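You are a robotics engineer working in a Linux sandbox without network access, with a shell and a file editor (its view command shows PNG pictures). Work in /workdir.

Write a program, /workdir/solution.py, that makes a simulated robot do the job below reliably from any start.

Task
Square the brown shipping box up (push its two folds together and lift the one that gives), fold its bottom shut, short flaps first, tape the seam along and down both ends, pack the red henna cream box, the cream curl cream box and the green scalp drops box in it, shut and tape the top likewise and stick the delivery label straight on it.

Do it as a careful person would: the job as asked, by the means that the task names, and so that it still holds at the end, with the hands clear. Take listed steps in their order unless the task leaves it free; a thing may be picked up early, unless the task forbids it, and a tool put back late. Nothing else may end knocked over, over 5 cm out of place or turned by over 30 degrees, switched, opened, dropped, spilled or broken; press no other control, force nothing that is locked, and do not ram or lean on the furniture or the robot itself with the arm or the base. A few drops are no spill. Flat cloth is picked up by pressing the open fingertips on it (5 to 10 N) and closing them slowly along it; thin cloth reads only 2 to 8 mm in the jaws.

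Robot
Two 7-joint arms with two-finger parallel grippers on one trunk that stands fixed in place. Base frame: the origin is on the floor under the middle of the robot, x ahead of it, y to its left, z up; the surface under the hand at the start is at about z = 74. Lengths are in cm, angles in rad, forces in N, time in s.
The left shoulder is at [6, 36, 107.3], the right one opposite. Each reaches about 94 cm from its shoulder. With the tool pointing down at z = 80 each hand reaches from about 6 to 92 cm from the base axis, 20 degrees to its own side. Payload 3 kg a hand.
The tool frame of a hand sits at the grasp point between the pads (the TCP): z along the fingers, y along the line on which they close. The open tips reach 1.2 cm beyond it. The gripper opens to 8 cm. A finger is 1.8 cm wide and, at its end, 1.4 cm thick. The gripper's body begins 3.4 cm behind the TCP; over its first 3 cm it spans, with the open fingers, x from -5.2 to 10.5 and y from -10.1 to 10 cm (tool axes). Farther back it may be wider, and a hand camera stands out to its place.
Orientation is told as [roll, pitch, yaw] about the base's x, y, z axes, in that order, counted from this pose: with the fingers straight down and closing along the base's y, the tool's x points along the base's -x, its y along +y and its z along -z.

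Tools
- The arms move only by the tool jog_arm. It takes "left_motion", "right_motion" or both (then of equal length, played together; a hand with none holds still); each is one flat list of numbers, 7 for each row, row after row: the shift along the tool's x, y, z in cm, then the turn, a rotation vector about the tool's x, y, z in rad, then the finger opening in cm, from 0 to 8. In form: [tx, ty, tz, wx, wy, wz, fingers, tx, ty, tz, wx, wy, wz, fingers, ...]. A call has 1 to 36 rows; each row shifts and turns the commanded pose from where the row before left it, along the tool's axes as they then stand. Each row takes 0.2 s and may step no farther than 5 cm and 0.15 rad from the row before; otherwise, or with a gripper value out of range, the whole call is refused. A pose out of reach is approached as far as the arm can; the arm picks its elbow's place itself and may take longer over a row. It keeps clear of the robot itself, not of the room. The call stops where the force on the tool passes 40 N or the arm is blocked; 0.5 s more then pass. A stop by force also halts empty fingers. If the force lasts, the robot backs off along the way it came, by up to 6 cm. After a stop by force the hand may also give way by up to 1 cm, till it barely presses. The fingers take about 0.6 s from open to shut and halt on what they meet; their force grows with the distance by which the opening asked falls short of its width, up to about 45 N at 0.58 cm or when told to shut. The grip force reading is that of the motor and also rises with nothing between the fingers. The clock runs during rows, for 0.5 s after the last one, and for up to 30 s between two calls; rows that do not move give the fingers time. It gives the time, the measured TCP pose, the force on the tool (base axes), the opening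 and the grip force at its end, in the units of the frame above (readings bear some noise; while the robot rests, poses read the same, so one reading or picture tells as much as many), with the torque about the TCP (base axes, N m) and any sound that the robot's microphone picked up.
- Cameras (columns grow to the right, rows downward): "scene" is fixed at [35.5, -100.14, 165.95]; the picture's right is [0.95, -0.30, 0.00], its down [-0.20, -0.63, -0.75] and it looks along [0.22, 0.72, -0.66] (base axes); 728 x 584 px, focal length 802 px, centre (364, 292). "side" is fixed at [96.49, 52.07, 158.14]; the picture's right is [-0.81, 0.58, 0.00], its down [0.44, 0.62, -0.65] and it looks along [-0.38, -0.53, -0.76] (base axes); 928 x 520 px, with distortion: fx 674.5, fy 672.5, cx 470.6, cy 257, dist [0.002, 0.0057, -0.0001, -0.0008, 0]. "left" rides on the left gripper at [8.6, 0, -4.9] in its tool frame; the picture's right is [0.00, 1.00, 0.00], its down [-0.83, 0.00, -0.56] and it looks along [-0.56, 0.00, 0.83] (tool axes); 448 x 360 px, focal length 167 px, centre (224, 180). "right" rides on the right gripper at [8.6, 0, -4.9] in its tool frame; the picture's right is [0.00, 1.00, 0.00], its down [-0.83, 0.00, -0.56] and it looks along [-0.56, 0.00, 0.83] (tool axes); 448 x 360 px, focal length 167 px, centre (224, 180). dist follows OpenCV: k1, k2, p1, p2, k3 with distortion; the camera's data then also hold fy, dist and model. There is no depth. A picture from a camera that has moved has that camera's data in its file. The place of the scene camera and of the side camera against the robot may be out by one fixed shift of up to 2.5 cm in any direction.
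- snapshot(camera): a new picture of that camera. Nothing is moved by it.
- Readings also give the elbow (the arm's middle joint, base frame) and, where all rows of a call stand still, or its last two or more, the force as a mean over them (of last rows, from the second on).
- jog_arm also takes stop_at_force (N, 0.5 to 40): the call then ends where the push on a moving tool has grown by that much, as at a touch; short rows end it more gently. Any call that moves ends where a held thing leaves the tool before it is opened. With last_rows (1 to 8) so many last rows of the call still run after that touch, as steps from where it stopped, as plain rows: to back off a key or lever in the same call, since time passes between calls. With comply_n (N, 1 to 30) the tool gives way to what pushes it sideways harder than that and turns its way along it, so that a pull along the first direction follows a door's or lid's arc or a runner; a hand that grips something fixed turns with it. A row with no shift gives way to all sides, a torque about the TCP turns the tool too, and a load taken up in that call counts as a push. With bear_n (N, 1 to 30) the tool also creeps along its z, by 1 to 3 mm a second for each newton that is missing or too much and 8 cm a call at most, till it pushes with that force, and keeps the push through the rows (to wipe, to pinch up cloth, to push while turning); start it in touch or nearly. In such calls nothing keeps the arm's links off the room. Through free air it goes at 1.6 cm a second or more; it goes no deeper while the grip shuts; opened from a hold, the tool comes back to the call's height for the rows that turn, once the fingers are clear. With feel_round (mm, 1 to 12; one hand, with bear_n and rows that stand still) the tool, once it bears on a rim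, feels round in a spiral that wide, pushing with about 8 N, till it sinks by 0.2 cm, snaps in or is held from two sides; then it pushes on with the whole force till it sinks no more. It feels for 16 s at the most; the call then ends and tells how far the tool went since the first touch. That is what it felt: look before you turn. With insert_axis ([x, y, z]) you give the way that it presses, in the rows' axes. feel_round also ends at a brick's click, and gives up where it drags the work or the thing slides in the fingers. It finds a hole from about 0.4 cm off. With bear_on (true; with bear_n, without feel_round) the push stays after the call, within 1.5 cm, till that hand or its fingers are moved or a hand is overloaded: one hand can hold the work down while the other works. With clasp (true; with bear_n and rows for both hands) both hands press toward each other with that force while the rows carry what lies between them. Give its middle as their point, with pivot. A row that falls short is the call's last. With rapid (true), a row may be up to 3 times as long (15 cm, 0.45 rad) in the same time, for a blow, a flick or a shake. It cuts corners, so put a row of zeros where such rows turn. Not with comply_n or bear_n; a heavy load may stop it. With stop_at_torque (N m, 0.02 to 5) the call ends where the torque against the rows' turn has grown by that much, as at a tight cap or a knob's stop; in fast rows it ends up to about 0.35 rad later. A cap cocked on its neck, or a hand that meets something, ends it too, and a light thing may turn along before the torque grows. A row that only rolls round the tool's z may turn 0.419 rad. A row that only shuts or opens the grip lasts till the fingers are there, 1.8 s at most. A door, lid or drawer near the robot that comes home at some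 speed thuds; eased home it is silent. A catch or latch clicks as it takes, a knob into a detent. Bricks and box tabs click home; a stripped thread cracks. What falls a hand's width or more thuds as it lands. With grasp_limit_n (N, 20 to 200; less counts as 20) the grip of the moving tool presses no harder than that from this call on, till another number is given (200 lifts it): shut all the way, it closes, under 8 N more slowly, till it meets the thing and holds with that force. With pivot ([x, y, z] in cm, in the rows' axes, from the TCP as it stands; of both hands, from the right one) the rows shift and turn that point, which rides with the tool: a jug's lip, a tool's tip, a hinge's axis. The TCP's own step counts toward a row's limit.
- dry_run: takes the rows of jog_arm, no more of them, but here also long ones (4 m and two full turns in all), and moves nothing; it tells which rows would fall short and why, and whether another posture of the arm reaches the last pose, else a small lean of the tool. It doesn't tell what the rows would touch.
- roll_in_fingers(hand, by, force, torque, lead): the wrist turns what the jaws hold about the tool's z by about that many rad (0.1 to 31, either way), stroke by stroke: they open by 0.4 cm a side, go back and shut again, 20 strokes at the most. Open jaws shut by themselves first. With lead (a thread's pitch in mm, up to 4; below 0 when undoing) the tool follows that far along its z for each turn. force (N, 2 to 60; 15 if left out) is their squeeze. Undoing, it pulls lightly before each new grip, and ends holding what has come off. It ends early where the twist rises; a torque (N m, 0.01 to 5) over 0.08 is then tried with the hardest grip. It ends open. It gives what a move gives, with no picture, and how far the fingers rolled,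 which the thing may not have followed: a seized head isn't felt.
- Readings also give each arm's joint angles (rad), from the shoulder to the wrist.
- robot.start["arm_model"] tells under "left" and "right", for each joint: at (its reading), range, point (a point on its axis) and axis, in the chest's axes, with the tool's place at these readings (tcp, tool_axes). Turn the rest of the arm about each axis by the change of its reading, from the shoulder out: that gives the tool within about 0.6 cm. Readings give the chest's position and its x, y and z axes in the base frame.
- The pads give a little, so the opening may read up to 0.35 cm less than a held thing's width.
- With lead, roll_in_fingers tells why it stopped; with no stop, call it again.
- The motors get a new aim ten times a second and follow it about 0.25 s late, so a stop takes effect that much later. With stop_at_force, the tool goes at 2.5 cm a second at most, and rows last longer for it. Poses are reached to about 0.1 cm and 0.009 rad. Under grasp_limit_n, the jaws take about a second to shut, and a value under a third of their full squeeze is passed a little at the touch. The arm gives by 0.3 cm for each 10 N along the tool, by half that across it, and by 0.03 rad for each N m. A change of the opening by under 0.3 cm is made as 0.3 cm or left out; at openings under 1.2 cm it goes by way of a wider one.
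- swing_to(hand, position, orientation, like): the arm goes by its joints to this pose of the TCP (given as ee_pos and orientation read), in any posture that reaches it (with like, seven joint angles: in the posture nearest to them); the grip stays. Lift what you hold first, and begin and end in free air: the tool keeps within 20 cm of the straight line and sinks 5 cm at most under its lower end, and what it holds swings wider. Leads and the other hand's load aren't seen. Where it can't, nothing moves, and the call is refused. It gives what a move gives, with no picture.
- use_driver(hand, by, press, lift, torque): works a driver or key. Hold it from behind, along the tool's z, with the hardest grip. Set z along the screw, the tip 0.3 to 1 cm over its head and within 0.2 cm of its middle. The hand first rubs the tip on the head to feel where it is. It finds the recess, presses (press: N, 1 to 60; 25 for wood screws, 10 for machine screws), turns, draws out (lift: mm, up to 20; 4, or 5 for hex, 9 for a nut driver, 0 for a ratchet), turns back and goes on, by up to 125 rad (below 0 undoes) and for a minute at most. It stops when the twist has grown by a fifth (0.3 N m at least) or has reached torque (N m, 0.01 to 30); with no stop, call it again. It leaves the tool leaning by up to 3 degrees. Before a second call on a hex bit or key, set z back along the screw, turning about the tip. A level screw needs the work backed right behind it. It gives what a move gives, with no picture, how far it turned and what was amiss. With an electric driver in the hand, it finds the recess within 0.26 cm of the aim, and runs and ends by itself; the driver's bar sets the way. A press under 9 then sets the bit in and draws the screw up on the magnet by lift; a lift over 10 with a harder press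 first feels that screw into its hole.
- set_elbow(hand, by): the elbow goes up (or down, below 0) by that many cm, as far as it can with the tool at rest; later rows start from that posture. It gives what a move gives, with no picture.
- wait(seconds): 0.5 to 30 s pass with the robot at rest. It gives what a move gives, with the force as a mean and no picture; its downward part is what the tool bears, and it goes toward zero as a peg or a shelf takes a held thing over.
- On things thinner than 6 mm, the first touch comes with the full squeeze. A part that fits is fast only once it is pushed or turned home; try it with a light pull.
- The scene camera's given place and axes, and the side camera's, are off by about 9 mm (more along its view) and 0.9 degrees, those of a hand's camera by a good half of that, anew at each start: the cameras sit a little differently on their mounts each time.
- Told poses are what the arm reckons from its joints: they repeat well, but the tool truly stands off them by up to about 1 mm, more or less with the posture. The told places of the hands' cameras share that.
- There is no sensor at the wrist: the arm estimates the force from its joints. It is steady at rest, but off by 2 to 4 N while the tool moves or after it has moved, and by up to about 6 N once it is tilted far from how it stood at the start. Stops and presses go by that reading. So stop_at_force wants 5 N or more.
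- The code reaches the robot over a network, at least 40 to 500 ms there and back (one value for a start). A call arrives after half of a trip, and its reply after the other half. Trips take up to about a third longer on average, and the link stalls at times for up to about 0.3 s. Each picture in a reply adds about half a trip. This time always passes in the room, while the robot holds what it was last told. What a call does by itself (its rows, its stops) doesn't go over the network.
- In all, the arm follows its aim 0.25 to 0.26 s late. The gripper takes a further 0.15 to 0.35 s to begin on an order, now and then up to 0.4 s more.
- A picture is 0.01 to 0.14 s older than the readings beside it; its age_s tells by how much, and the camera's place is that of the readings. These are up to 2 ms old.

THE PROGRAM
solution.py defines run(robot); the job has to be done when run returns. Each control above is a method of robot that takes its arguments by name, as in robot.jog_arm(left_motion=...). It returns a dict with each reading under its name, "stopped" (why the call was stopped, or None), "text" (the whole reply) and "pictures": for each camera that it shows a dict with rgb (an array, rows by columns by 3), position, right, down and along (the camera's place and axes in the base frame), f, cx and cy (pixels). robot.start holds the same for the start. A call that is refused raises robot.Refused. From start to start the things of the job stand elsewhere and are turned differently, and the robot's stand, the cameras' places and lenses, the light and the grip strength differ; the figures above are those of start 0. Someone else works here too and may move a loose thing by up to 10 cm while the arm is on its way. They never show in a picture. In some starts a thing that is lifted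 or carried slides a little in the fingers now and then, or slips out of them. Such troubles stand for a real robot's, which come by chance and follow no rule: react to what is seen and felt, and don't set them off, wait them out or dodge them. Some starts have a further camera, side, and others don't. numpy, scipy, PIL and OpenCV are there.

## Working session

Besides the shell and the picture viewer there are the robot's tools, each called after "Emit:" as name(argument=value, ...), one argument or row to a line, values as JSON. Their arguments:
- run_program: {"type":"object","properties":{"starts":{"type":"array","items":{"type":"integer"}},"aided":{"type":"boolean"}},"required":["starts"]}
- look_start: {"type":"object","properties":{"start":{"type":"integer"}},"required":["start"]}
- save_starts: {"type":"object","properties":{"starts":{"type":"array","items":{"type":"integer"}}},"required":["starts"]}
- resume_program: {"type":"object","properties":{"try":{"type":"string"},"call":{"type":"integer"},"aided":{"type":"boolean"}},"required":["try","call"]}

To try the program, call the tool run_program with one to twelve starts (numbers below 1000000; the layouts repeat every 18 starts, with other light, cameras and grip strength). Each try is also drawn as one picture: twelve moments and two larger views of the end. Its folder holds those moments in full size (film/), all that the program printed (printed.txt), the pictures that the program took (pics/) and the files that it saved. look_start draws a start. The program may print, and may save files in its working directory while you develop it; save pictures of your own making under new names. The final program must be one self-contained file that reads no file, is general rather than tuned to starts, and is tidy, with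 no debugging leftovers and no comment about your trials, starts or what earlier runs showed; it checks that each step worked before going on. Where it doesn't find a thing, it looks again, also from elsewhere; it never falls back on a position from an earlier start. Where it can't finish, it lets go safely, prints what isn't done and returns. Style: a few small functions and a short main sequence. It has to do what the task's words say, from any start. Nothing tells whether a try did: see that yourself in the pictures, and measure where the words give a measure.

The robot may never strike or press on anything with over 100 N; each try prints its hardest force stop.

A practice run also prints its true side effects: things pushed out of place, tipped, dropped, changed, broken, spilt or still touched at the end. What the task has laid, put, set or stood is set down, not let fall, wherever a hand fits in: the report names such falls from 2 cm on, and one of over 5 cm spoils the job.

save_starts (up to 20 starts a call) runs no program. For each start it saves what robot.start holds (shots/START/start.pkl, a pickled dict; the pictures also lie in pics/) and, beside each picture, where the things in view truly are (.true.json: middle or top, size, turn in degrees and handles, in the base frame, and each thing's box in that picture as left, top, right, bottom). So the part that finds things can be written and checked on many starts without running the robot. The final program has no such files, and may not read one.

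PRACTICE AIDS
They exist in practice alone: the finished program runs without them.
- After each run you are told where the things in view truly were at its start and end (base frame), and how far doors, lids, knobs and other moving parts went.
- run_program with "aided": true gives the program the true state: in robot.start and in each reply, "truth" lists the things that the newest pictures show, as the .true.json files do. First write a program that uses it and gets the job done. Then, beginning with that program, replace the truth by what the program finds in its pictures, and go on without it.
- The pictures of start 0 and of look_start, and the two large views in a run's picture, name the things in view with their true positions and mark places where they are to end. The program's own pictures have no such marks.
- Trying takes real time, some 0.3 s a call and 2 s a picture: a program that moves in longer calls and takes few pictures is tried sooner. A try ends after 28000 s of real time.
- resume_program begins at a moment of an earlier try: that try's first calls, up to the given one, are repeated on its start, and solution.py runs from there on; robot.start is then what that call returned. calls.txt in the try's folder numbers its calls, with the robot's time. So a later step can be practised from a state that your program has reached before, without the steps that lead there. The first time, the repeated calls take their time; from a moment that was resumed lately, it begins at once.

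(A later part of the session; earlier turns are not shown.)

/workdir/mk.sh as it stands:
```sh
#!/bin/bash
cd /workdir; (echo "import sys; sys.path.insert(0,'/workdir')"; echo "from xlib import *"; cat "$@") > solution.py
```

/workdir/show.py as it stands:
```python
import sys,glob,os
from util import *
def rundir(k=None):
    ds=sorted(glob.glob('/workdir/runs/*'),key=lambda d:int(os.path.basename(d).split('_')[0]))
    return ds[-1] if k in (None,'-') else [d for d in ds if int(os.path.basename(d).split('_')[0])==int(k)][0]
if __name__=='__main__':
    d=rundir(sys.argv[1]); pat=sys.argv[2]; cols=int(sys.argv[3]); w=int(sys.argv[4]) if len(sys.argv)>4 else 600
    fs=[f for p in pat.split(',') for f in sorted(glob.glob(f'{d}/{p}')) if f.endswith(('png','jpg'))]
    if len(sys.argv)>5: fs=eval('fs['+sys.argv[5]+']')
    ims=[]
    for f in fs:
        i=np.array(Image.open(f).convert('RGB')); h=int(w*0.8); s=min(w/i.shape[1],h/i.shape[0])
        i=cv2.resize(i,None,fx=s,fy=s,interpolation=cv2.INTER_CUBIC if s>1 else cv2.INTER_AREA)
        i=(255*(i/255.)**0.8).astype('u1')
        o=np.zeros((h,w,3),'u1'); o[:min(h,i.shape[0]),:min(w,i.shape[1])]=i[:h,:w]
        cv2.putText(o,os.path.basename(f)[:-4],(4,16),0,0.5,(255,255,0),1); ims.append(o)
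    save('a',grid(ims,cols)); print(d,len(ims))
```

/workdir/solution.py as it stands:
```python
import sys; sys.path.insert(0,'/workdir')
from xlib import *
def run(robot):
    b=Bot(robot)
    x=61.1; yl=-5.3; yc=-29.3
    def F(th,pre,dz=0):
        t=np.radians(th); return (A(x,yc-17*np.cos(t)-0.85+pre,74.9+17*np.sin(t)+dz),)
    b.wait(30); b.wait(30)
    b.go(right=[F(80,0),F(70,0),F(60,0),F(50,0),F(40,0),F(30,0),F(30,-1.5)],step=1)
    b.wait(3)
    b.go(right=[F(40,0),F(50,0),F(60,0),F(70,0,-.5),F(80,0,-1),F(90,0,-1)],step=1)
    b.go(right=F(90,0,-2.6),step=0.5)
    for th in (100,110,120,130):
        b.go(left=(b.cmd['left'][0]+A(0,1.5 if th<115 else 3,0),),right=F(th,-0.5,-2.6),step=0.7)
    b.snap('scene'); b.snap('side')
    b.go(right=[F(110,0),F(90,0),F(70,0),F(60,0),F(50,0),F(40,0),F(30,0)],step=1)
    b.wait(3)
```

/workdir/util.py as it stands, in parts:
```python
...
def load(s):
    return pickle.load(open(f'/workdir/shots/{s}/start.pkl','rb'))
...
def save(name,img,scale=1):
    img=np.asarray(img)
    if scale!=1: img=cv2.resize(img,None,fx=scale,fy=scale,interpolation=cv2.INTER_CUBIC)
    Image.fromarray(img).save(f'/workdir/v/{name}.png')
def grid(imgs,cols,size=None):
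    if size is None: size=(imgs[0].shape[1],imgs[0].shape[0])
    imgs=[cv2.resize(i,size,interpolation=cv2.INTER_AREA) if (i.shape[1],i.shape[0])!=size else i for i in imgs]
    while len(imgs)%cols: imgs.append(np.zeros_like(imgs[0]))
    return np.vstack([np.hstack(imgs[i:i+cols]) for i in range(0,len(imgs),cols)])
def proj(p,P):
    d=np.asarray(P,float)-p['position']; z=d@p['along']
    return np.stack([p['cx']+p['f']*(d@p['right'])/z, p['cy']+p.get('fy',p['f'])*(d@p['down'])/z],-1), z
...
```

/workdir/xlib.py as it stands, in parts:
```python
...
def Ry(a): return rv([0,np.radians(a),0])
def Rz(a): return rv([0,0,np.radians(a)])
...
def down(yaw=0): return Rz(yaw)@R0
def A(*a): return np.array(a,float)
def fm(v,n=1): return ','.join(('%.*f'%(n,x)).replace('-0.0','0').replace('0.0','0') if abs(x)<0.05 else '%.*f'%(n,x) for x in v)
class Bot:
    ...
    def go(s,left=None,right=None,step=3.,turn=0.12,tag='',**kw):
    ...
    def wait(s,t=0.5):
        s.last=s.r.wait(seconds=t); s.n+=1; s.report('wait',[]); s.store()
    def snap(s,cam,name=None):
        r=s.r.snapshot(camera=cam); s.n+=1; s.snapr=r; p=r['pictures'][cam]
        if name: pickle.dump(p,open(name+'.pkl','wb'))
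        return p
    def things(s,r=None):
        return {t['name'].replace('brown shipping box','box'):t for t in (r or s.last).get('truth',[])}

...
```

View /workdir/v/a.png

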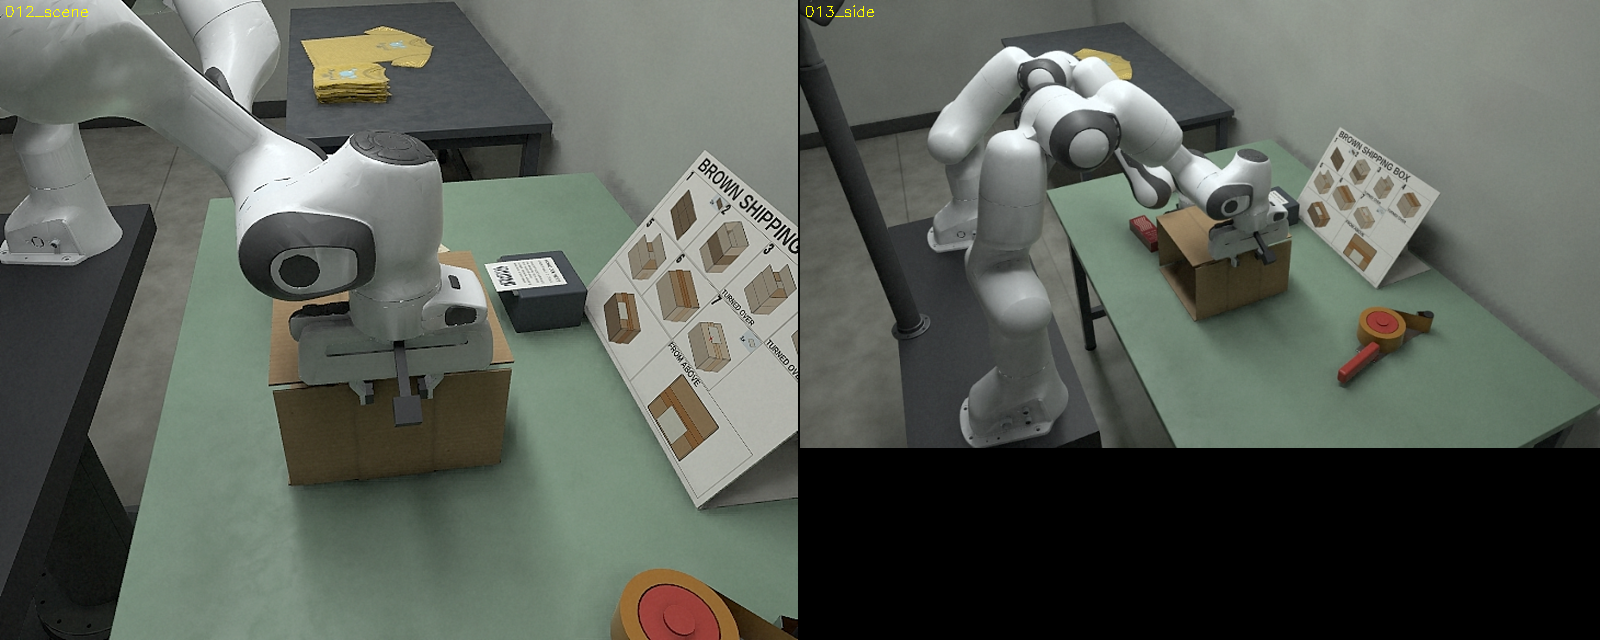

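Emit:
resume_program(
  try="006_start5",
  call=8,
  aided=true,
)

```text
start 5: the program ran to its end; ended at 116 s after 14 calls; force stops 0; side effects: order curl is still touched; picture: runs/007_start5/film.png
truly, at the start (base frame, cm): brown shipping box middle [61.1, -17.3, 74.2], turned -90.0 degrees; red henna cream box middle [50.0, 9.5, 75.8], turned 6.0 degrees; brown shipping box inside top [56.6, -17.3, 82.8], turned -90.0 degrees; cream curl cream box middle [69.6, 15.2, 75.9], turned 118.0 degrees; green scalp drops box middle [64.3, 30.7, 75.8], turned 115.0 degrees; delivery label middle [85.9, 1.9, 81.5], turned -88.0 degrees; brown shipping box left bottom flap middle [52.0, -13.9, 74.9], turned to 0.0 degrees (shut 90.0, open 0.0); brown shipping box front bottom flap middle [51.7, -17.4, 74.2], turned to 0.0 degrees (shut 90.0, open 0.0); brown shipping box left wall middle [61.0, -13.8, 74.9], turned to 2.0 degrees (shut 90.0, open 0.0); brown shipping box back bottom flap middle [51.8, -34.4, 75.2], turned to 0.0 degrees (shut 90.0, open 0.0); brown shipping box left top flap middle [70.0, -13.7, 74.9], turned to 0.0 degrees (shut 90.0, open 0.0); brown shipping box back wall middle [61.2, -34.3, 75.2], turned to 178.0 degrees (shut 90.0, open 0.0); brown shipping box front top flap middle [70.5, -17.2, 74.2], turned to 0.0 degrees (shut 90.0, open 0.0); brown shipping box right bottom flap middle [52.2, -37.9, 74.5], turned to -0.0 degrees (shut 90.0, open 0.0); brown shipping box right wall middle [61.2, -37.8, 74.5], turned to 2.0 degrees (shut 90.0, open 0.0); brown shipping box back top flap middle [70.6, -34.2, 75.2], turned to 0.0 degrees (shut 90.0, open 0.0)
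truly, at the end (base frame, cm): brown shipping box middle [61.0, -14.7, 74.2], turned -90.0 degrees; red henna cream box middle [50.0, 9.5, 75.8], turned 6.0 degrees; brown shipping box inside top [56.5, -14.7, 82.8], turned -90.0 degrees; cream curl cream box middle [69.7, 15.2, 75.9], turned 117.0 degrees; green scalp drops box middle [64.3, 30.7, 75.8], turned 115.0 degrees; delivery label middle [85.9, 1.9, 81.5], turned -88.0 degrees; brown shipping box right wall middle [61.0, -33.9, 78.9], turned to 33.3 degrees (shut 90.0, open 0.0); brown shipping box right bottom flap middle [52.0, -33.9, 78.9], turned to -0.0 degrees (shut 90.0, open 0.0); brown shipping box right top flap middle [70.0, -33.9, 78.9], turned to -0.0 degrees (shut 90.0, open 0.0); brown shipping box back wall middle [61.0, -28.9, 83.9], turned to 146.7 degrees (shut 90.0, open 0.0); brown shipping box back bottom flap middle [51.6, -28.9, 83.9], turned to 0.0 degrees (shut 90.0, open 0.0); brown shipping box back top flap middle [70.4, -28.9, 83.9], turned to 0.0 degrees (shut 90.0, open 0.0); brown shipping box left wall middle [61.0, -9.7, 79.2], turned to 33.3 degrees (shut 90.0, open 0.0); brown shipping box left top flap middle [70.0, -9.7, 79.2], turned to 0.0 degrees (shut 90.0, open 0.0); brown shipping box left bottom flap middle [52.0, -9.7, 79.2], turned to 0.0 degrees (shut 90.0, open 0.0); brown shipping box front top flap middle [70.4, -14.7, 74.2], turned to 0.0 degrees (shut 90.0, open 0.0)
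truly, parts that move: brown shipping box left bottom flap turns from 90 (shut) to 0 (open) degrees: 0 at the start, 0 to 0 on the way, 0 at the end; brown shipping box front bottom flap turns from 90 (shut) to 0 (open) degrees: 0 at the start, 0 to 0 on the way, 0 at the end; brown shipping box left wall turns from 90 (shut) to 0 (open) degrees: 2 at the start, 2 to 90.4 on the way, 33.3 at the end; brown shipping box back bottom flap turns from 90 (shut) to 0 (open) degrees: 0 at the start, 0 to 0 on the way, 0 at the end; brown shipping box left top flap turns from 90 (shut) to 0 (open) degrees: 0 at the start, 0 to 0 on the way, 0 at the end; brown shipping box back wall turns from 90 (shut) to 0 (open) degrees: 178 at the start, 89.6 to 178 on the way, 146.7 at the end; brown shipping box front top flap turns from 90 (shut) to 0 (open) degrees: 0 at the start, 0 to 0 on the way, 0 at the end; brown shipping box right bottom flap turns from 90 (shut) to 0 (open) degrees: -0 at the start, -0 to -0 on the way, -0 at the end
resumed state at call 8
#9 wait   || W=90 B 61.0,-17.4,74.3 y-90 t1
#10 wait   || W=90 B 61.0,-17.4,74.3 y-90 t1
#11  |r 61.1,-46.4,83.4 e 0,0,0 a0 F 1,2,-1 g5.0   || W=34 B 61.0,-14.8,74.2 y-90 t0
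#12 wait   || W=34 B 61.0,-14.8,74.2 y-90 t0
#13  |r 61.0,-30.1,90.9 e -0.1,0,0 a0 F 1,1,1 g5.0   || W=34 B 61.0,-14.8,74.2 y-90 t0
#14  |r 61.0,-30.1,89.3 e -0.1,0,0 a0 F 0,0,1 g5.0   || W=34 B 61.0,-14.8,74.2 y-90 t0
#15  |l 61.1,1.6,75.5 e 0,-0.1,0 a0 F -1,-2,2 g5.0 |r 61.0,-27.8,89.1 e -0.1,-0.1,0.1 a0 F -0,0,-0 g5.0   || W=34 B 61.0,-14.8,74.2 y-90 t0
#16  |l 61.1,3.2,75.5 e 0,0,0 a0 F -0,-1,2 g5.0 |r 61.0,-24.9,88.4 e -0.1,0,0.1 a0 F 1,0,-1 g5.0   || W=34 B 61.0,-14.8,74.2 y-90 t0
#17  |l 61.1,6.2,75.6 e 0,0,0.1 a0 F 0,-2,0 g5.0 |r 61.1,-22.2,87.1 e 0,0,0.1 a0 F -1,-0,-1 g5.0   || W=34 B 61.0,-14.8,74.2 y-90 t0
#18  |l 61.1,9.2,75.5 e 0,0,0 a0 F 2,-2,2 g5.0 |r 61.0,-19.8,85.4 e -0.1,0,0.1 a0 F 0,-1,-0 g5.0   || W=33 B 61.0,-14.7,74.2 y-90 t0
#21  |r 61.0,-45.0,83.4 e -0.1,-0.1,0 a0 F 1,2,-0 g5.0   || W=33 B 61.0,-14.7,74.2 y-90 t0
#22 wait   || W=33 B 61.0,-14.7,74.2 y-90 t0
```

```bash
cd /workdir; cat > e1.py <<'EOF'
def run(robot):
    b=Bot(robot)
    x=61.1; yl=-5.3; yc=-29.3
    def F(th,pre,dz=0):
        t=np.radians(th); return (A(x,yc-17*np.cos(t)-0.85+pre,74.9+17*np.sin(t)+dz),)
    b.go(right=F(90,0,-2.6),step=0.5)
    for th in (95,100,110,120,130):
        b.go(left=(b.cmd['left'][0]+A(0,0.7 if th<105 else 2.5,0),),right=F(th,-0.3,-2.8),step=0.7)
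    b.snap('scene'); b.snap('side')
    b.go(right=[F(110,0,-1),F(90,0,-1),F(70,0,-1),F(60,0,-1),F(50,0,-1),F(40,0),F(30,0)],step=1)
    b.wait(3)
EOF
./mk.sh e1.py
```

```text
(no output)
```

Emit:
resume_program(
  try="006_start5",
  call=8,
  aided=true,
)

```text
start 5: the program ran to its end; ended at 42 s after 10 calls; force stops 1, the hardest at 40 N; side effects: none; picture: runs/008_start5/film.png
truly, at the start (base frame, cm): brown shipping box middle [61.1, -17.3, 74.2], turned -90.0 degrees; red henna cream box middle [50.0, 9.5, 75.8], turned 6.0 degrees; brown shipping box inside top [56.6, -17.3, 82.8], turned -90.0 degrees; cream curl cream box middle [69.6, 15.2, 75.9], turned 118.0 degrees; green scalp drops box middle [64.3, 30.7, 75.8], turned 115.0 degrees; delivery label middle [85.9, 1.9, 81.5], turned -88.0 degrees; brown shipping box left bottom flap middle [52.0, -13.9, 74.9], turned to 0.0 degrees (shut 90.0, open 0.0); brown shipping box front bottom flap middle [51.7, -17.4, 74.2], turned to 0.0 degrees (shut 90.0, open 0.0); brown shipping box left wall middle [61.0, -13.8, 74.9], turned to 2.0 degrees (shut 90.0, open 0.0); brown shipping box back bottom flap middle [51.8, -34.4, 75.2], turned to 0.0 degrees (shut 90.0, open 0.0); brown shipping box left top flap middle [70.0, -13.7, 74.9], turned to 0.0 degrees (shut 90.0, open 0.0); brown shipping box back wall middle [61.2, -34.3, 75.2], turned to 178.0 degrees (shut 90.0, open 0.0); brown shipping box front top flap middle [70.5, -17.2, 74.2], turned to 0.0 degrees (shut 90.0, open 0.0); brown shipping box right bottom flap middle [52.2, -37.9, 74.5], turned to -0.0 degrees (shut 90.0, open 0.0); brown shipping box right wall middle [61.2, -37.8, 74.5], turned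 to 2.0 degrees (shut 90.0, open 0.0); brown shipping box back top flap middle [70.6, -34.2, 75.2], turned to 0.0 degrees (shut 90.0, open 0.0)
truly, at the end (base frame, cm): brown shipping box middle [60.8, -8.8, 74.2], turned -89.0 degrees; red henna cream box middle [50.0, 10.3, 75.8], turned 5.0 degrees; cream curl cream box middle [69.5, 15.7, 75.9], turned 114.0 degrees; green scalp drops box middle [64.3, 30.7, 75.8], turned 115.0 degrees; delivery label middle [85.9, 1.9, 81.5], turned -88.0 degrees; brown shipping box left wall middle [60.8, -3.0, 80.1], turned to 41.2 degrees (shut 90.0, open 0.0); brown shipping box left top flap middle [69.8, -2.9, 80.1], turned to -0.0 degrees (shut 90.0, open 0.0); brown shipping box left bottom flap middle [51.8, -3.2, 80.0], turned to 1.5 degrees (shut 90.0, open 0.0); brown shipping box right wall middle [61.1, -27.3, 79.8], turned to 41.2 degrees (shut 90.0, open 0.0); brown shipping box right bottom flap middle [52.1, -27.4, 79.8], turned to 0.5 degrees (shut 90.0, open 0.0); brown shipping box front top flap middle [70.2, -8.7, 74.2], turned to 0.8 degrees (shut 90.0, open 0.0); brown shipping box right top flap middle [70.1, -27.2, 79.8], turned to 0.0 degrees (shut 90.0, open 0.0); brown shipping box front bottom flap middle [51.5, -8.9, 74.2], turned to 0.2 degrees (shut 90.0, open 0.0); brown shipping box back wall middle [61.0, -21.6, 85.8], turned to 138.8 degrees (shut 90.0, open 0.0); brown shipping box back bottom flap middle [51.6, -21.7, 85.8], turned to 0.0 degrees (shut 90.0, open 0.0); brown shipping box back top flap middle [70.4, -21.4, 85.8], turned to 0.0 degrees (shut 90.0, open 0.0)
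truly, parts that move: brown shipping box left bottom flap turns from 90 (shut) to 0 (open) degrees: 0 at the start, 0 to 2.2 on the way, 1.5 at the end; brown shipping box front bottom flap turns from 90 (shut) to 0 (open) degrees: 0 at the start, 0 to 0.2 on the way, 0.2 at the end; brown shipping box left wall turns from 90 (shut) to 0 (open) degrees: 2 at the start, 2 to 100.9 on the way, 41.2 at the end; brown shipping box back bottom flap turns from 90 (shut) to 0 (open) degrees: 0 at the start, 0 to 0 on the way, 0 at the end; brown shipping box left top flap turns from 90 (shut) to 0 (open) degrees: 0 at the start, 0 to 0 on the way, -0 at the end; brown shipping box back wall turns from 90 (shut) to 0 (open) degrees: 178 at the start, 79.1 to 178 on the way, 138.8 at the end; brown shipping box front top flap turns from 90 (shut) to 0 (open) degrees: 0 at the start, 0 to 0.8 on the way, 0.8 at the end; brown shipping box right bottom flap turns from 90 (shut) to 0 (open) degrees: -0 at the start, -0 to 0.5 on the way, 0.5 at the end
resumed state at call 8
#9  |r 61.1,-30.2,89.4 e 0,-0.1,0.1 a0 F -1,-3,2 g5.0   || W=91 B 61.0,-17.3,74.2 y-90 t0
#10  |l 61.1,1.0,75.5 e 0,0.1,0 a1 F -0,4,2 g5.0 |r 61.1,-29.2,89.1 e 0,-0.2,0 a0 F -1,-5,1 g5.0   || W=93 B 60.9,-17.2,74.7 y-90 t3
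#11  |l 61.2,2.0,75.4 e 0.1,0.4,-0.1 a1 F -1,9,1 g5.0 |r 61.1,-27.9,88.9 e 0,-0.4,0.1 a0 F 0,-10,0 g5.0   || W=97 B 60.9,-16.4,74.2 y-90 t0
#12  |l 61.2,4.6,75.5 e 0.1,0.5,0 a2 F 0,13,-1 g5.0 |r 61.1,-25.2,88.2 e 0,-0.6,0.1 a1 F 1,-14,1 g5.0   || W=98 B 61.0,-13.8,74.2 y-90 t0
#13  |l 61.3,7.1,75.5 e 0.2,0.5,0 a3 F 0,14,0 g5.0 |r 61.2,-22.6,87.2 e 0.1,-0.7,0.4 a1 F -1,-16,9 g5.0   || W=100 B 61.0,-11.5,74.3 y-90 t1
#14  |l 61.2,9.4,75.3 e 0.1,0.3,-0.2 a5 F -1,-2,1 g5.0 |r 61.6,-20.4,86.9 e 0.5,-0.8,1.8 a1 F 1,2,4 g5.0 stopped in row 5 (right hand): the force on the tool passed its limit at 40 N (the readings are from after the stop); the commanded pose is now the measured one stopped in row 5 (right hand): the force on the tool passed its limit at 40 N (the readings are from after the stop); the commanded pose is now the measured one || W=101 lb=2 B 61.0,-9.3,74.2 y-88 t0
#17  |r 60.9,-45.0,83.3 e -0.2,-0.1,-0.1 a0 F 0,0,1 g5.0   || W=41 B 60.8,-8.8,74.2 y-89 t0
#18 wait   || W=41 B 60.8,-8.8,74.2 y-89 t0
```

```bash
cd /workdir
python3 -c "
from util import *
from xlib import *
def gun_ortho(p,z,c,yaw,res=30):
    xs=np.arange(-17,17,1/res); ys=np.arange(8,-8,-1/res); X,Y=np.meshgrid(xs,ys)
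    P=np.stack([X,Y,0*X],-1)@Rz(yaw).T+A(c[0],c[1],z)
    uv,d=proj(p,P); o=cv2.remap(p['rgb'],uv[...,0].astype('f4')-.5,uv[...,1].astype('f4')-.5,cv2.INTER_CUBIC)
    o=(255*(o/255.)**0.55).astype('u1')
    for x in range(-16,17,2): cv2.line(o,((x+17)*res,0),((x+17)*res,16*res),(90,90,255) if x else (0,0,255),1); cv2.putText(o,str(x),((x+17)*res+2,12),0,.4,(0,0,0),1)
    for y in range(-6,8,2): cv2.line(o,(0,(8-y)*res),(34*res,(8-y)*res),(90,90,255) if y else (0,0,255),1)
    return o
ims=[]
for n,z in (('g2',79.4),('g5',79.4),('g3',79.4),('g4',78.4)):
    p=pickle.load(open(f'runs/002_start0/{n}.pkl','rb')); ims.append(gun_ortho(p,z,(67,-59.2),2))
save('a',grid(ims,2))
"
```

```text
(no output)
```

View /workdir/v/a.png

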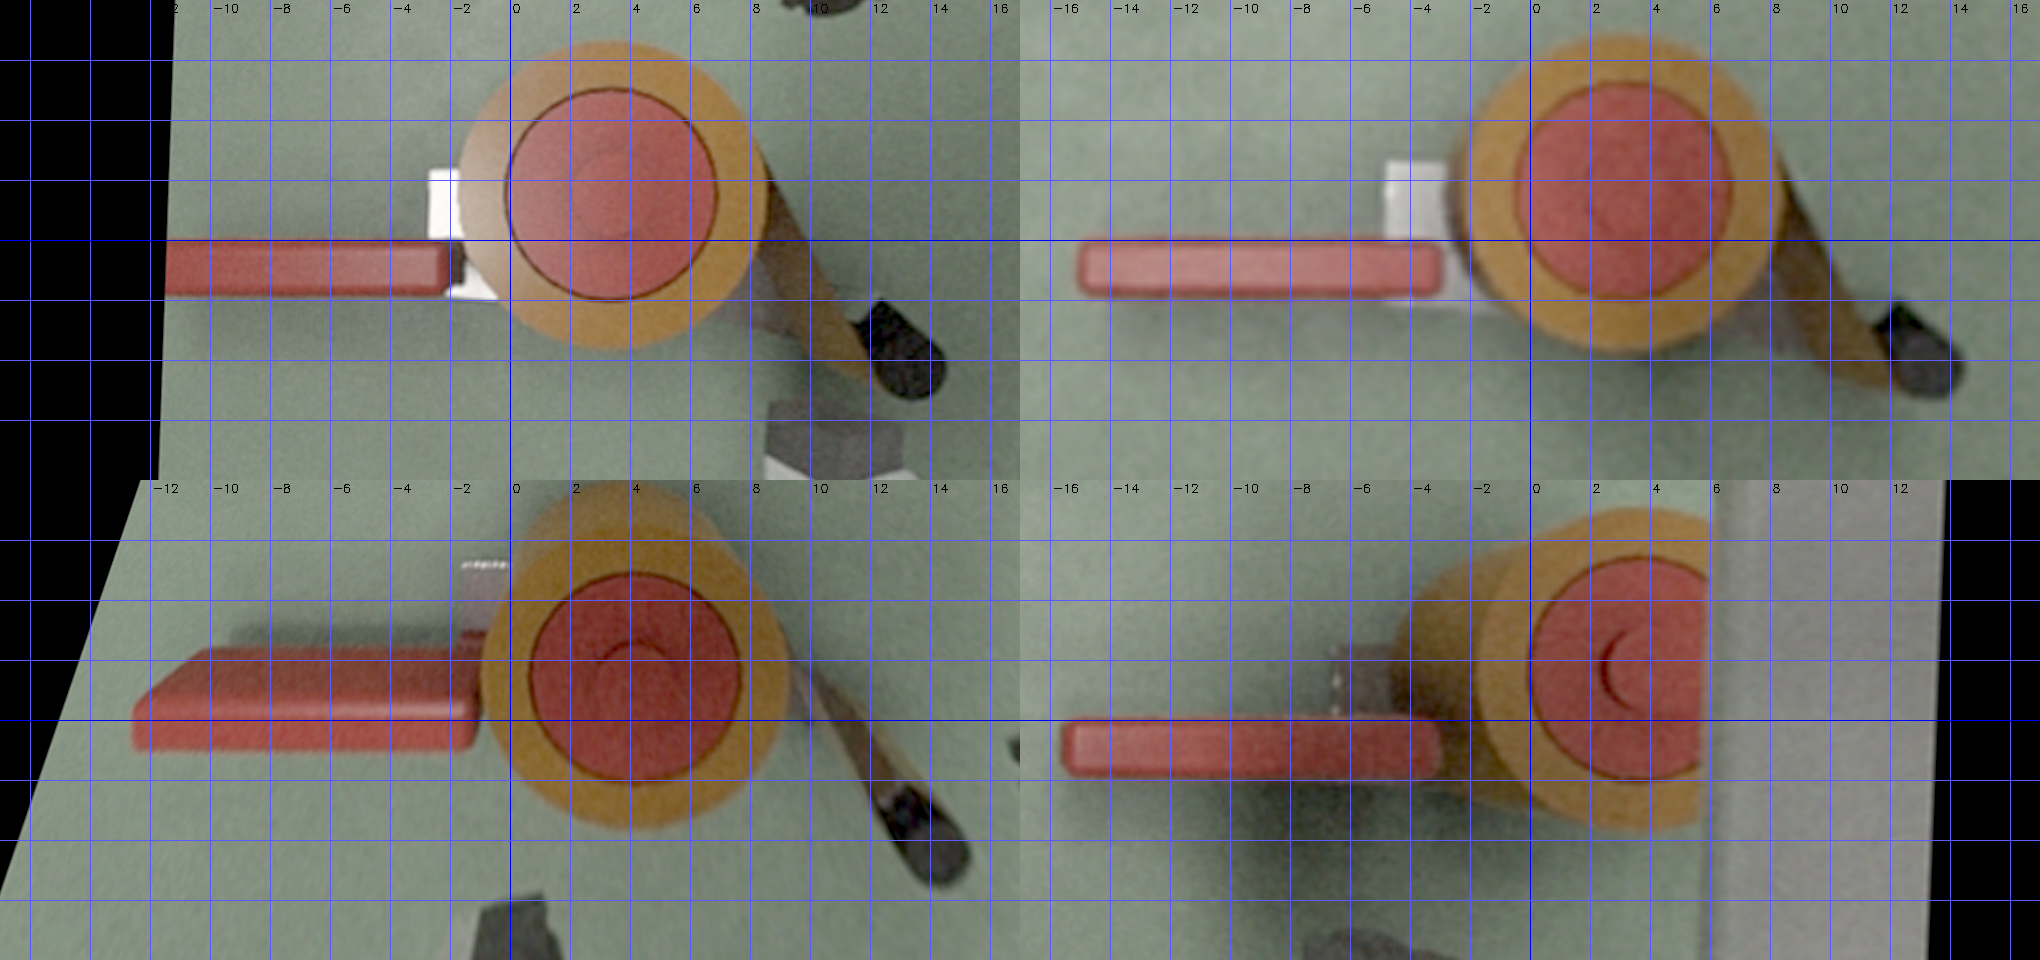

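```bash
cd /workdir
cat > e1.py <<'EOF'
def run(robot):
    b=Bot(robot)
    H=A(57.7,-61.2,76.9); G=Rz(2)
    g=H+G@A(4,0,0)
    b.go(right=[(A(58,-45,100),down(90),5),(g+A(0,0,12),down(182),5),(g,)],left=(A(55,10,95),down(0)))
    print(b.last['right_joint angles'])
    b.go(right=(None,None,0)); b.wait(0.5); print(b.last['right_force'],b.last['right_ft_torque'],b.last['right_grip_force'])
    b.go(right=(g+A(0,0,10),),step=1); b.wait(1); print(b.last['right_force'],b.last['right_ft_torque'],b.last['right_grip_force'])
    b.snap('side'); print(b.things(b.snapr).get('red tape gun')); b.snap('right')
    b.wait(5);  b.snap('side'); print(b.things(b.snapr).get('red tape gun'))
    b.go(right=[(A(55,-45,100),Rz(-45)@Ry(45)@down(182)),(A(52,-35,103),Rz(-135)@Ry(80)@down(182)),(A(50,-30,103),Rz(-180)@Ry(90)@down(180))]); b.wait(1)
    print(b.last['right_joint angles'],b.last['right_force'],b.last['right_ft_torque'],b.last['right_grip_force'])
    b.snap('side'); print(b.things(b.snapr).get('red tape gun')); b.snap('right'); b.snap('scene')
EOF
python3 - <<'EOF'
from xlib import *
# gun nose down, gun z toward -x
R=Rz(-180)@Ry(90)@down(180); print(R.round(2))
R=Ry(-90)@down(0); print(R.round(2))
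EOF
./mk.sh e1.py
```

```text
[[-0. -0.  1.]
 [ 0.  1.  0.]
 [-1.  0. -0.]]
[[-0.  0.  1.]
 [ 0.  1.  0.]
 [-1.  0. -0.]]
```

Emit:
run_program(
  starts=[0],
  aided=true,
)

```text
start 0: the program ran to its end; ended at 35 s after 14 calls; force stops 0; side effects: order gun is still touched; picture: runs/009_start0/film.png
truly, at the start (base frame, cm): brown shipping box middle [58.4, -13.1, 74.2], turned -175.0 degrees; red henna cream box middle [56.9, 7.7, 75.8], turned -102.0 degrees; brown shipping box inside top [58.0, -8.7, 82.8], turned -175.0 degrees; cream curl cream box middle [54.7, 16.5, 75.9], turned -81.0 degrees; green scalp drops box middle [60.2, 32.4, 75.8], turned 177.0 degrees; delivery label middle [75.4, 3.5, 81.5], turned -58.0 degrees; brown shipping box left top flap middle [62.6, -21.8, 74.9], turned to 0.0 degrees (shut 90.0, open 0.0); brown shipping box front top flap middle [59.2, -22.5, 74.2], turned to 0.0 degrees (shut 90.0, open 0.0); brown shipping box left wall middle [61.9, -12.9, 74.9], turned to 2.0 degrees (shut 90.0, open 0.0); brown shipping box back top flap middle [42.2, -23.9, 75.2], turned to 0.0 degrees (shut 90.0, open 0.0); brown shipping box right top flap middle [38.7, -23.7, 74.5], turned to -0.0 degrees (shut 90.0, open 0.0); brown shipping box back wall middle [41.5, -14.5, 75.2], turned to 178.0 degrees (shut 90.0, open 0.0); brown shipping box left bottom flap middle [61.2, -3.9, 74.9], turned to 0.0 degrees (shut 90.0, open 0.0); label feeder middle [77.6, 4.8, 77.7], turned -58.0 degrees; brown shipping box front bottom flap middle [57.6, -3.8, 74.2], turned to 0.0 degrees (shut 90.0, open 0.0); red tape gun middle [67.0, -59.2, 76.9], turned 2.0 degrees
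truly, at the end (base frame, cm): brown shipping box middle [58.4, -13.1, 74.2], turned -175.0 degrees; red henna cream box middle [56.9, 7.7, 75.8], turned -102.0 degrees; brown shipping box inside top [58.0, -8.7, 82.8], turned -175.0 degrees; cream curl cream box middle [54.7, 16.5, 75.9], turned -81.0 degrees; green scalp drops box middle [60.2, 32.4, 75.8], turned 177.0 degrees; delivery label middle [75.4, 3.5, 81.5], turned -58.0 degrees; red tape gun middle [51.0, -33.5, 97.9], turned -140.0 degrees; brown shipping box front bottom flap middle [57.6, -3.8, 74.2], turned to 0.0 degrees (shut 90.0, open 0.0); brown shipping box left bottom flap middle [61.2, -3.9, 74.9], turned to 0.0 degrees (shut 90.0, open 0.0); brown shipping box back bottom flap middle [40.7, -5.1, 75.2], turned to 0.0 degrees (shut 90.0, open 0.0); label feeder middle [77.6, 4.8, 77.7], turned -58.0 degrees; brown shipping box back top flap middle [42.2, -23.9, 75.2], turned to 0.0 degrees (shut 90.0, open 0.0); brown shipping box left wall middle [61.9, -12.9, 74.9], turned to 2.0 degrees (shut 90.0, open 0.0); brown shipping box right bottom flap middle [37.2, -5.8, 74.5], turned to -0.0 degrees (shut 90.0, open 0.0); brown shipping box front top flap middle [59.2, -22.5, 74.2], turned to 0.0 degrees (shut 90.0, open 0.0); brown shipping box right top flap middle [38.7, -23.7, 74.5], turned to -0.0 degrees (shut 90.0, open 0.0)
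truly, parts that move: brown shipping box left top flap turns from 90 (shut) to 0 (open) degrees: 0 at the start, 0 to 0 on the way, 0 at the end; brown shipping box front top flap turns from 90 (shut) to 0 (open) degrees: 0 at the start, 0 to 0 on the way, 0 at the end; brown shipping box left wall turns from 90 (shut) to 0 (open) degrees: 2 at the start, 2 to 2 on the way, 2 at the end; brown shipping box back top flap turns from 90 (shut) to 0 (open) degrees: 0 at the start, 0 to 0 on the way, 0 at the end; brown shipping box right top flap turns from 90 (shut) to 0 (open) degrees: -0 at the start, -0 to -0 on the way, -0 at the end; brown shipping box back wall turns from 90 (shut) to 0 (open) degrees: 178 at the start, 178 to 178 on the way, 178 at the end; brown shipping box left bottom flap turns from 90 (shut) to 0 (open) degrees: 0 at the start, 0 to 0 on the way, 0 at the end; brown shipping box front bottom flap turns from 90 (shut) to 0 (open) degrees: 0 at the start, 0 to 0 on the way, 0 at the end
#1  |l 54.9,10.0,95.1 e -0.1,0,0.1 a0 F -1,2,-0 g8.0 |r 61.8,-61.0,77.0 e 0.1,0,0.1 a0 F -1,1,1 g5.0   || W=2 B 58.4,-13.1,74.2 y-175 t0
[-0.6, 0.682, 0.173, 1.946, -0.222, 0.531, -3.452]
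#2  |r 61.7,-61.1,76.9 e 0,0,0 a0 F -3,1,7 g2.2   || W=2 B 58.4,-13.1,74.2 y-175 t0
#3 wait   || W=2 B 58.4,-13.1,74.2 y-175 t0
[-1.1, 1.3, 4.0] [-0.02, 0.31, 0.11] 44.7
#4  |r 61.7,-61.1,86.9 e 0,0,0 a0 F 0,1,-4 g2.2   || W=2 B 58.4,-13.1,74.2 y-175 t0
#5 wait   || W=2 B 58.4,-13.1,74.2 y-175 t0
[0.5, 1.1, -3.9] [-0.1, 0.32, -0.05] 45.3
{'name': 'red tape gun', 'centre': [67.0, -59.2, 86.9], 'size': [30.7, 12.5, 5.8], 'yaw': 2.0, 'tilt': 0, 'foot_top_z': [83.9, 89.8], 'handles': [[57.7, -61.2, 86.9]]}
#8 wait   || W=2 B 58.4,-13.1,74.2 y-175 t0
{'name': 'red tape gun', 'centre': [67.0, -59.2, 86.9], 'size': [30.7, 12.5, 5.8], 'yaw': 2.0, 'tilt': 0, 'foot_top_z': [83.9, 89.8], 'handles': [[57.7, -61.2, 86.9]]}
#10  |r 50.7,-31.7,103.1 e 0.7,-1.7,0.1 a15 F 2,-2,-6 g2.2  right hand out of reach, approached as far as the arm can: row 30 (row 30: joint 5 at its end (1 is at the shoulder); short by 0.8 cm and 0.122 rad) || W=2 B 58.4,-13.1,74.2 y-175 t0
#11 wait   || W=2 B 58.4,-13.1,74.2 y-175 t0
[-0.265, -0.393, 0.319, 2.918, 2.857, 0.963, -2.89] [1.5, -2.5, -7.0] [0.12, -0.27, 0.39] 45.3
{'name': 'red tape gun', 'centre': [51.0, -33.5, 97.9], 'size': [30.7, 12.5, 5.8], 'yaw': -140.0, 'tilt': 87, 'foot_top_z': [82.3, 113.5], 'handles': [[51.0, -31.5, 107.2]]}
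```

```bash
cd /workdir; python3 show.py - 'pics/0??_side.png,pics/0??_right.png,pics/0??_scene.png' 3 600 '1:'
```

```text
/workdir/runs/009_start0 8
```

View /workdir/v/a.png

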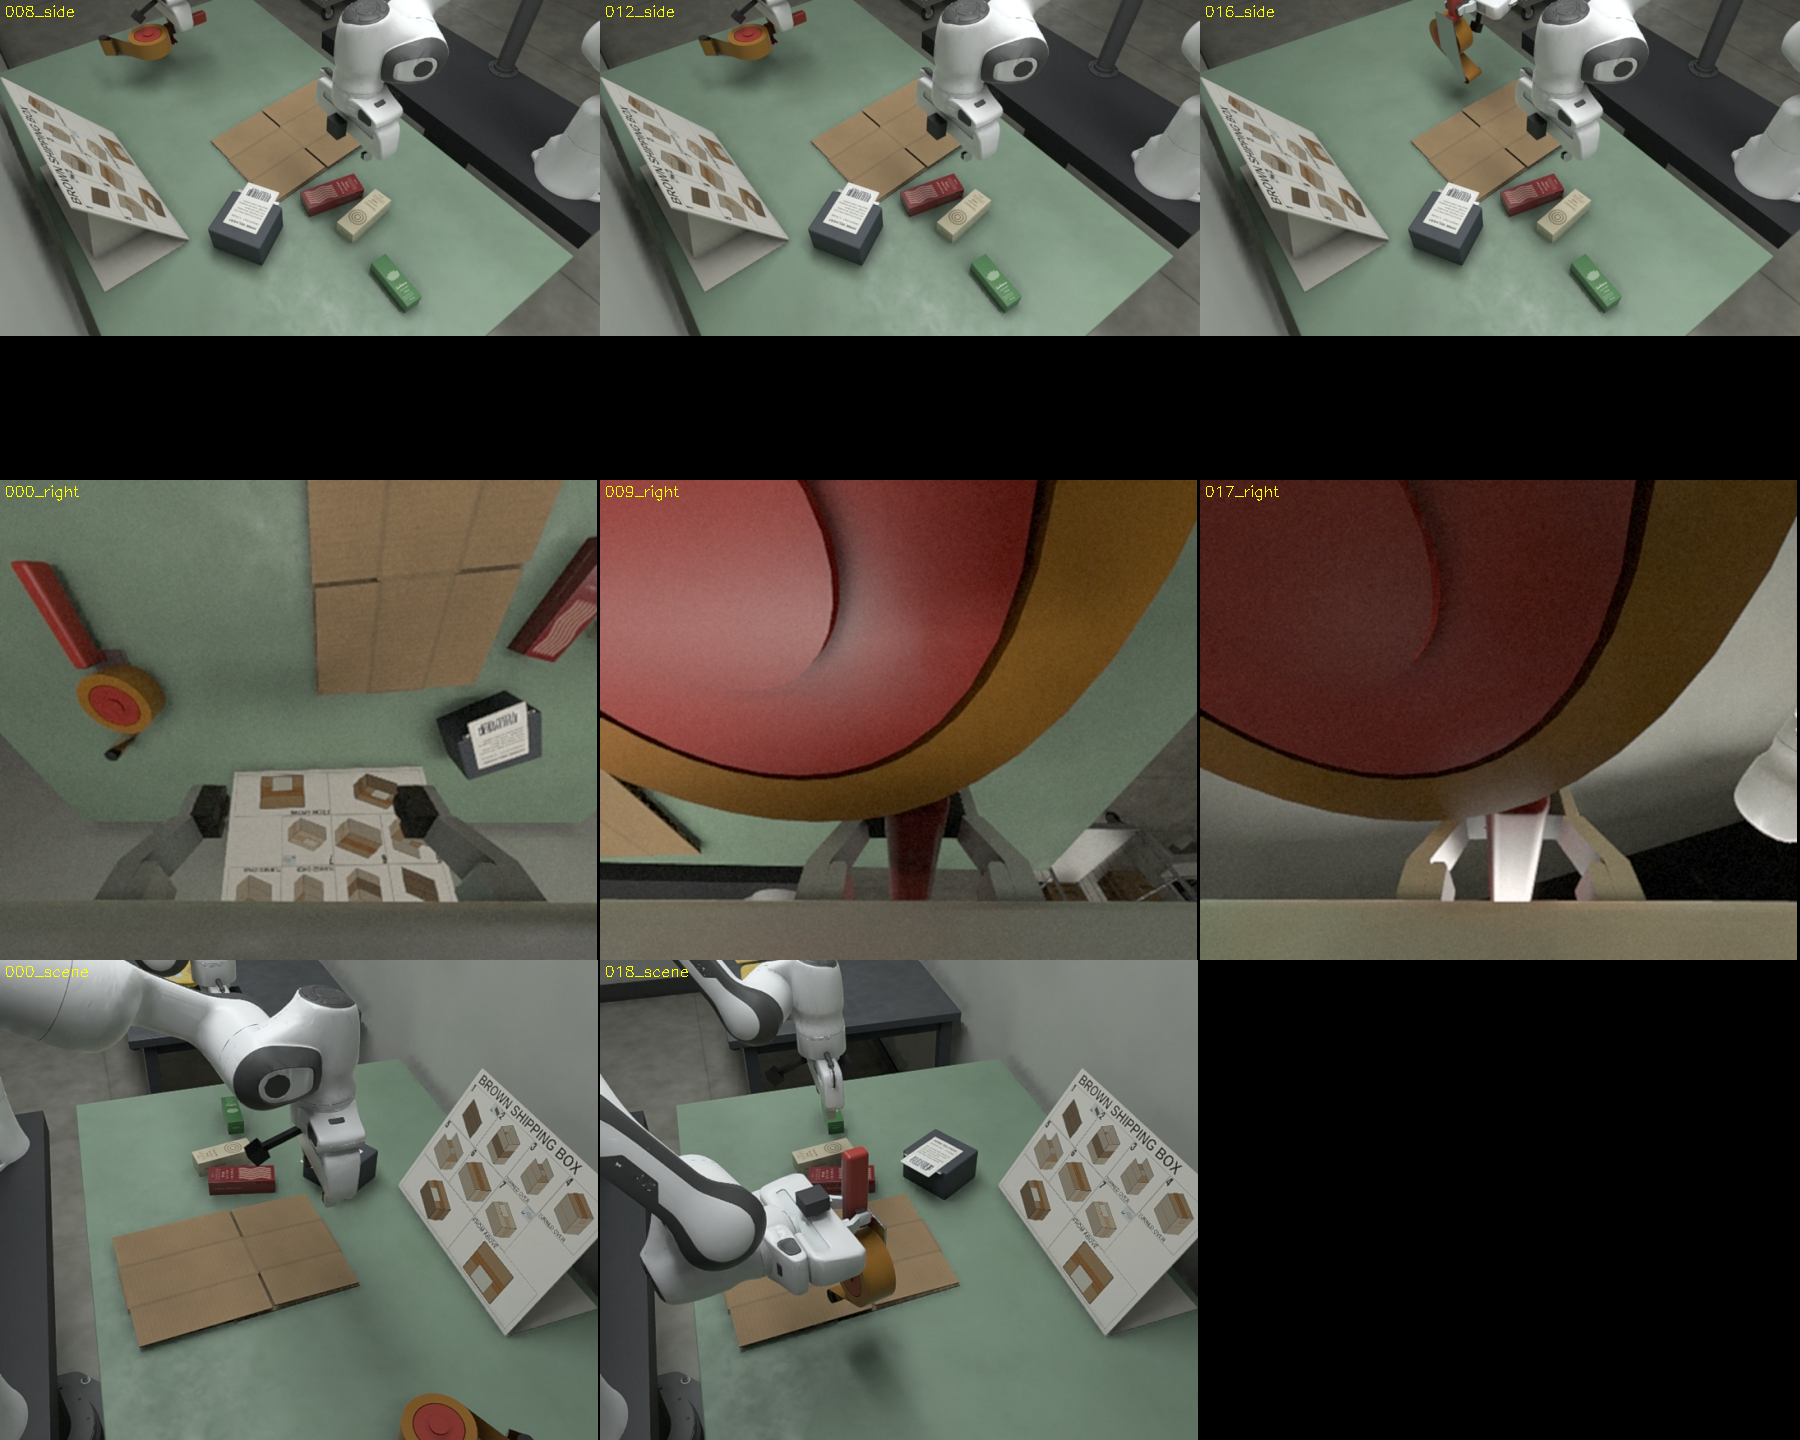

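```bash
cd /workdir
cat > kin.py <<'EOF'
from xlib import *
from util import load
M=load(0)['arm_model']
class Arm:
    def __init__(s,h):
        m=M[h]; s.h=h; s.q0=np.array(m['at']); s.rng=np.array(m['range']); s.P=np.array(m['point'])+A(0,0,107.3); s.W=np.array(m['axis']); s.W/=np.linalg.norm(s.W,axis=1)[:,None]
        s.p0=np.array(m['tcp'])+A(0,0,107.3); s.R0=Rot.from_matrix(np.array(m['tool_axes']).T).as_matrix()
    def fk(s,q):
        R=np.eye(3); t=np.zeros(3); P=[];W=[]
        for i in range(7):
            P.append(R@s.P[i]+t); W.append(R@s.W[i])
            w=W[-1]; a=q[i]-s.q0[i]; K=np.array([[0,-w[2],w[1]],[w[2],0,-w[0]],[-w[1],w[0],0]]); Q=np.eye(3)+np.sin(a)*K+(1-np.cos(a))*K@K
            R=Q@R; t=Q@(t-P[-1])+P[-1]
        return R@s.p0+t,R@s.R0,np.array(P),np.array(W)
    def ik(s,p,R,q,it=80,pref=None):
        q=np.array(q,float)
        for k in range(it):
            x,X,P,W=s.fk(q); e=np.r_[(p-x)/50,Rot.from_matrix(R@X.T).as_rotvec()]
            J=np.vstack([np.cross(W,x-P).T/50,W.T]); Jp=J.T@np.linalg.inv(J@J.T+1e-3*np.eye(6))
            dq=Jp@e
            if pref is not None and k<it-10: dq+=(np.eye(7)-Jp@J)@(0.2*(pref-q))
            elif np.linalg.norm(e)<1e-4: break
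            q=np.clip(q+dq*min(1,0.4/max(np.abs(dq).max(),1e-9)),s.rng[:,0],s.rng[:,1])
        x,X,P,W=s.fk(q); return q,np.linalg.norm(p-x)+50*Rot.from_matrix(R@X.T).magnitude()
    def margin(s,q): return np.minimum(q-s.rng[:,0],s.rng[:,1]-q).min()
    def solutions(s,p,R,n=30,seed=0):
        g=np.random.default_rng(seed); out=[]
        for i in range(n):
            q=np.array([0,0.3,0,2,0,0.9,-0.8])+g.uniform(-1,1,7)*A(1,.6,1,.6,2.5,1,2.5); q=np.clip(q,s.rng[:,0],s.rng[:,1])
            q,e=s.ik(p,R,q,60,pref=A(0,0.3,0,1.8,0,1.2,-0.8))
            if e<0.1 and not any(np.abs(q-o).max()<0.5 for o in out): out.append(q)
        return sorted(out,key=lambda q:-s.margin(q))
ARM={h:Arm(h) for h in ('left','right')}
def frame(z,x):
    z=np.array(z,float); z/=np.linalg.norm(z); x=np.array(x,float); x=x-z*(x@z); x/=np.linalg.norm(x); return np.column_stack([x,np.cross(z,x),z])
def show(h,p,R,n=20):
    a=ARM[h]; S=a.solutions(np.array(p,float),R,n)
    print(h,fm(p),'z',fm(R[:,2]),'x',fm(R[:,0]))
    for q in S[:3]:
        P=a.fk(q)[2]; print('    q',fm(q,2),'m %.2f'%a.margin(q),'elbow',fm(P[3],0),'wrist',fm(P[5],0))
EOF
python3 -c "
from kin import *
a=ARM['right']; print(a.fk(A(-0.265, -0.393, 0.319, 2.918, 2.857, 0.963, -2.89))[0])
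for lean in (0,45):
  for p in ((65,-14,96),(35,-14,92)):
    show('right',p,Ry(-lean)@frame((0,1,0),(0,0,-1)))
"
```

```text
[ 50.65897083 -31.73119355 103.01074323]
right 65.0,-14.0,96.0 z 0,1.0,0 x 0,0,-1.0
    q -0.34,0.63,0.42,1.92,1.43,1.37,-2.50 m 1.10 elbow 30,-41,128 wrist 60,-35,103
    q -0.98,1.20,1.23,1.99,0.72,0.80,-2.22 m 0.53 elbow 29,-57,116 wrist 58,-35,101
right 35.0,-14.0,92.0 z 0,1.0,0 x 0,0,-1.0
    q -0.05,0.16,0.10,2.82,1.61,1.55,-2.98 m 0.22 elbow 19,-36,137 wrist 34,-35,101
    q -1.77,-0.53,1.90,2.83,1.84,2.03,-2.91 m 0.20 elbow 17,-20,133 wrist 33,-35,101
    q 1.45,-1.50,-2.05,2.95,02,0.33,-2.07 m 0.09 elbow 10,-68,106 wrist 27,-35,96
right 65.0,-14.0,96.0 z 0,1.0,0 x 0.7,0,-0.7
    q -0.37,0.64,0.45,1.92,1.42,1.36,-3.28 m 0.37 elbow 30,-42,128 wrist 60,-35,103
    q -1.04,1.37,1.31,2.01,0.47,0.71,-2.85 m 0.36 elbow 29,-59,112 wrist 57,-35,100
right 35.0,-14.0,92.0 z 0,1.0,0 x 0.7,0,-0.7
    q 1.38,-1.62,-2.18,2.94,-0.44,0.36,-2.54 m 0.10 elbow 7,-68,101 wrist 26,-35,94
```

```bash
cd /workdir; cat > e1.py <<'EOF'
from kin import *
RO=A(-19.5,-3.4,0)
def gp(r,lean):
    R=Ry(-lean)@frame((0,1,0),(0,0,1)); return (np.array(r,float)-R@RO,R)
def run(robot):
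    b=Bot(robot)
    H=A(57.7,-61.2,76.9); G=Rz(2)
    g=H+G@A(4,0,0)
    b.go(right=[(g+A(0,0,12),down(2),5),(g,)],left=[(A(55,-2,90),down(-90),5),(A(55,-2,77),)])
    b.go(right=(None,None,0)); b.wait(0.5)
    b.go(left=(A(55,-2,75),),stop_at_force=8)
    b.go(right=[(g+A(0,0,20),),gp((64,-20,82),30)])
    print(b.last['right_joint angles'])
    b.snap('side'); b.snap('scene'); b.snap('left'); b.snap('right')
    b.go(right=gp((64,-20,77.5),30)); b.wait()
    b.go(right=gp((64,-20,75),30),step=0.3,stop_at_force=6)
    r=b.cmd['right'][0]+b.cmd['right'][1]@RO; print('roller',r)
    z=r[2]
    for x in (63,61,58,52):
        b.go(right=gp((x,-20,z-0.1),30),step=0.7); print(b.last['right_ft_torque'])
    b.snap('side'); b.snap('scene')
    b.go(right=gp((50,-20,z+3),30),step=0.7)
    b.snap('side'); b.snap('scene')
EOF
./mk.sh e1.py
```

```text
(no output)
```

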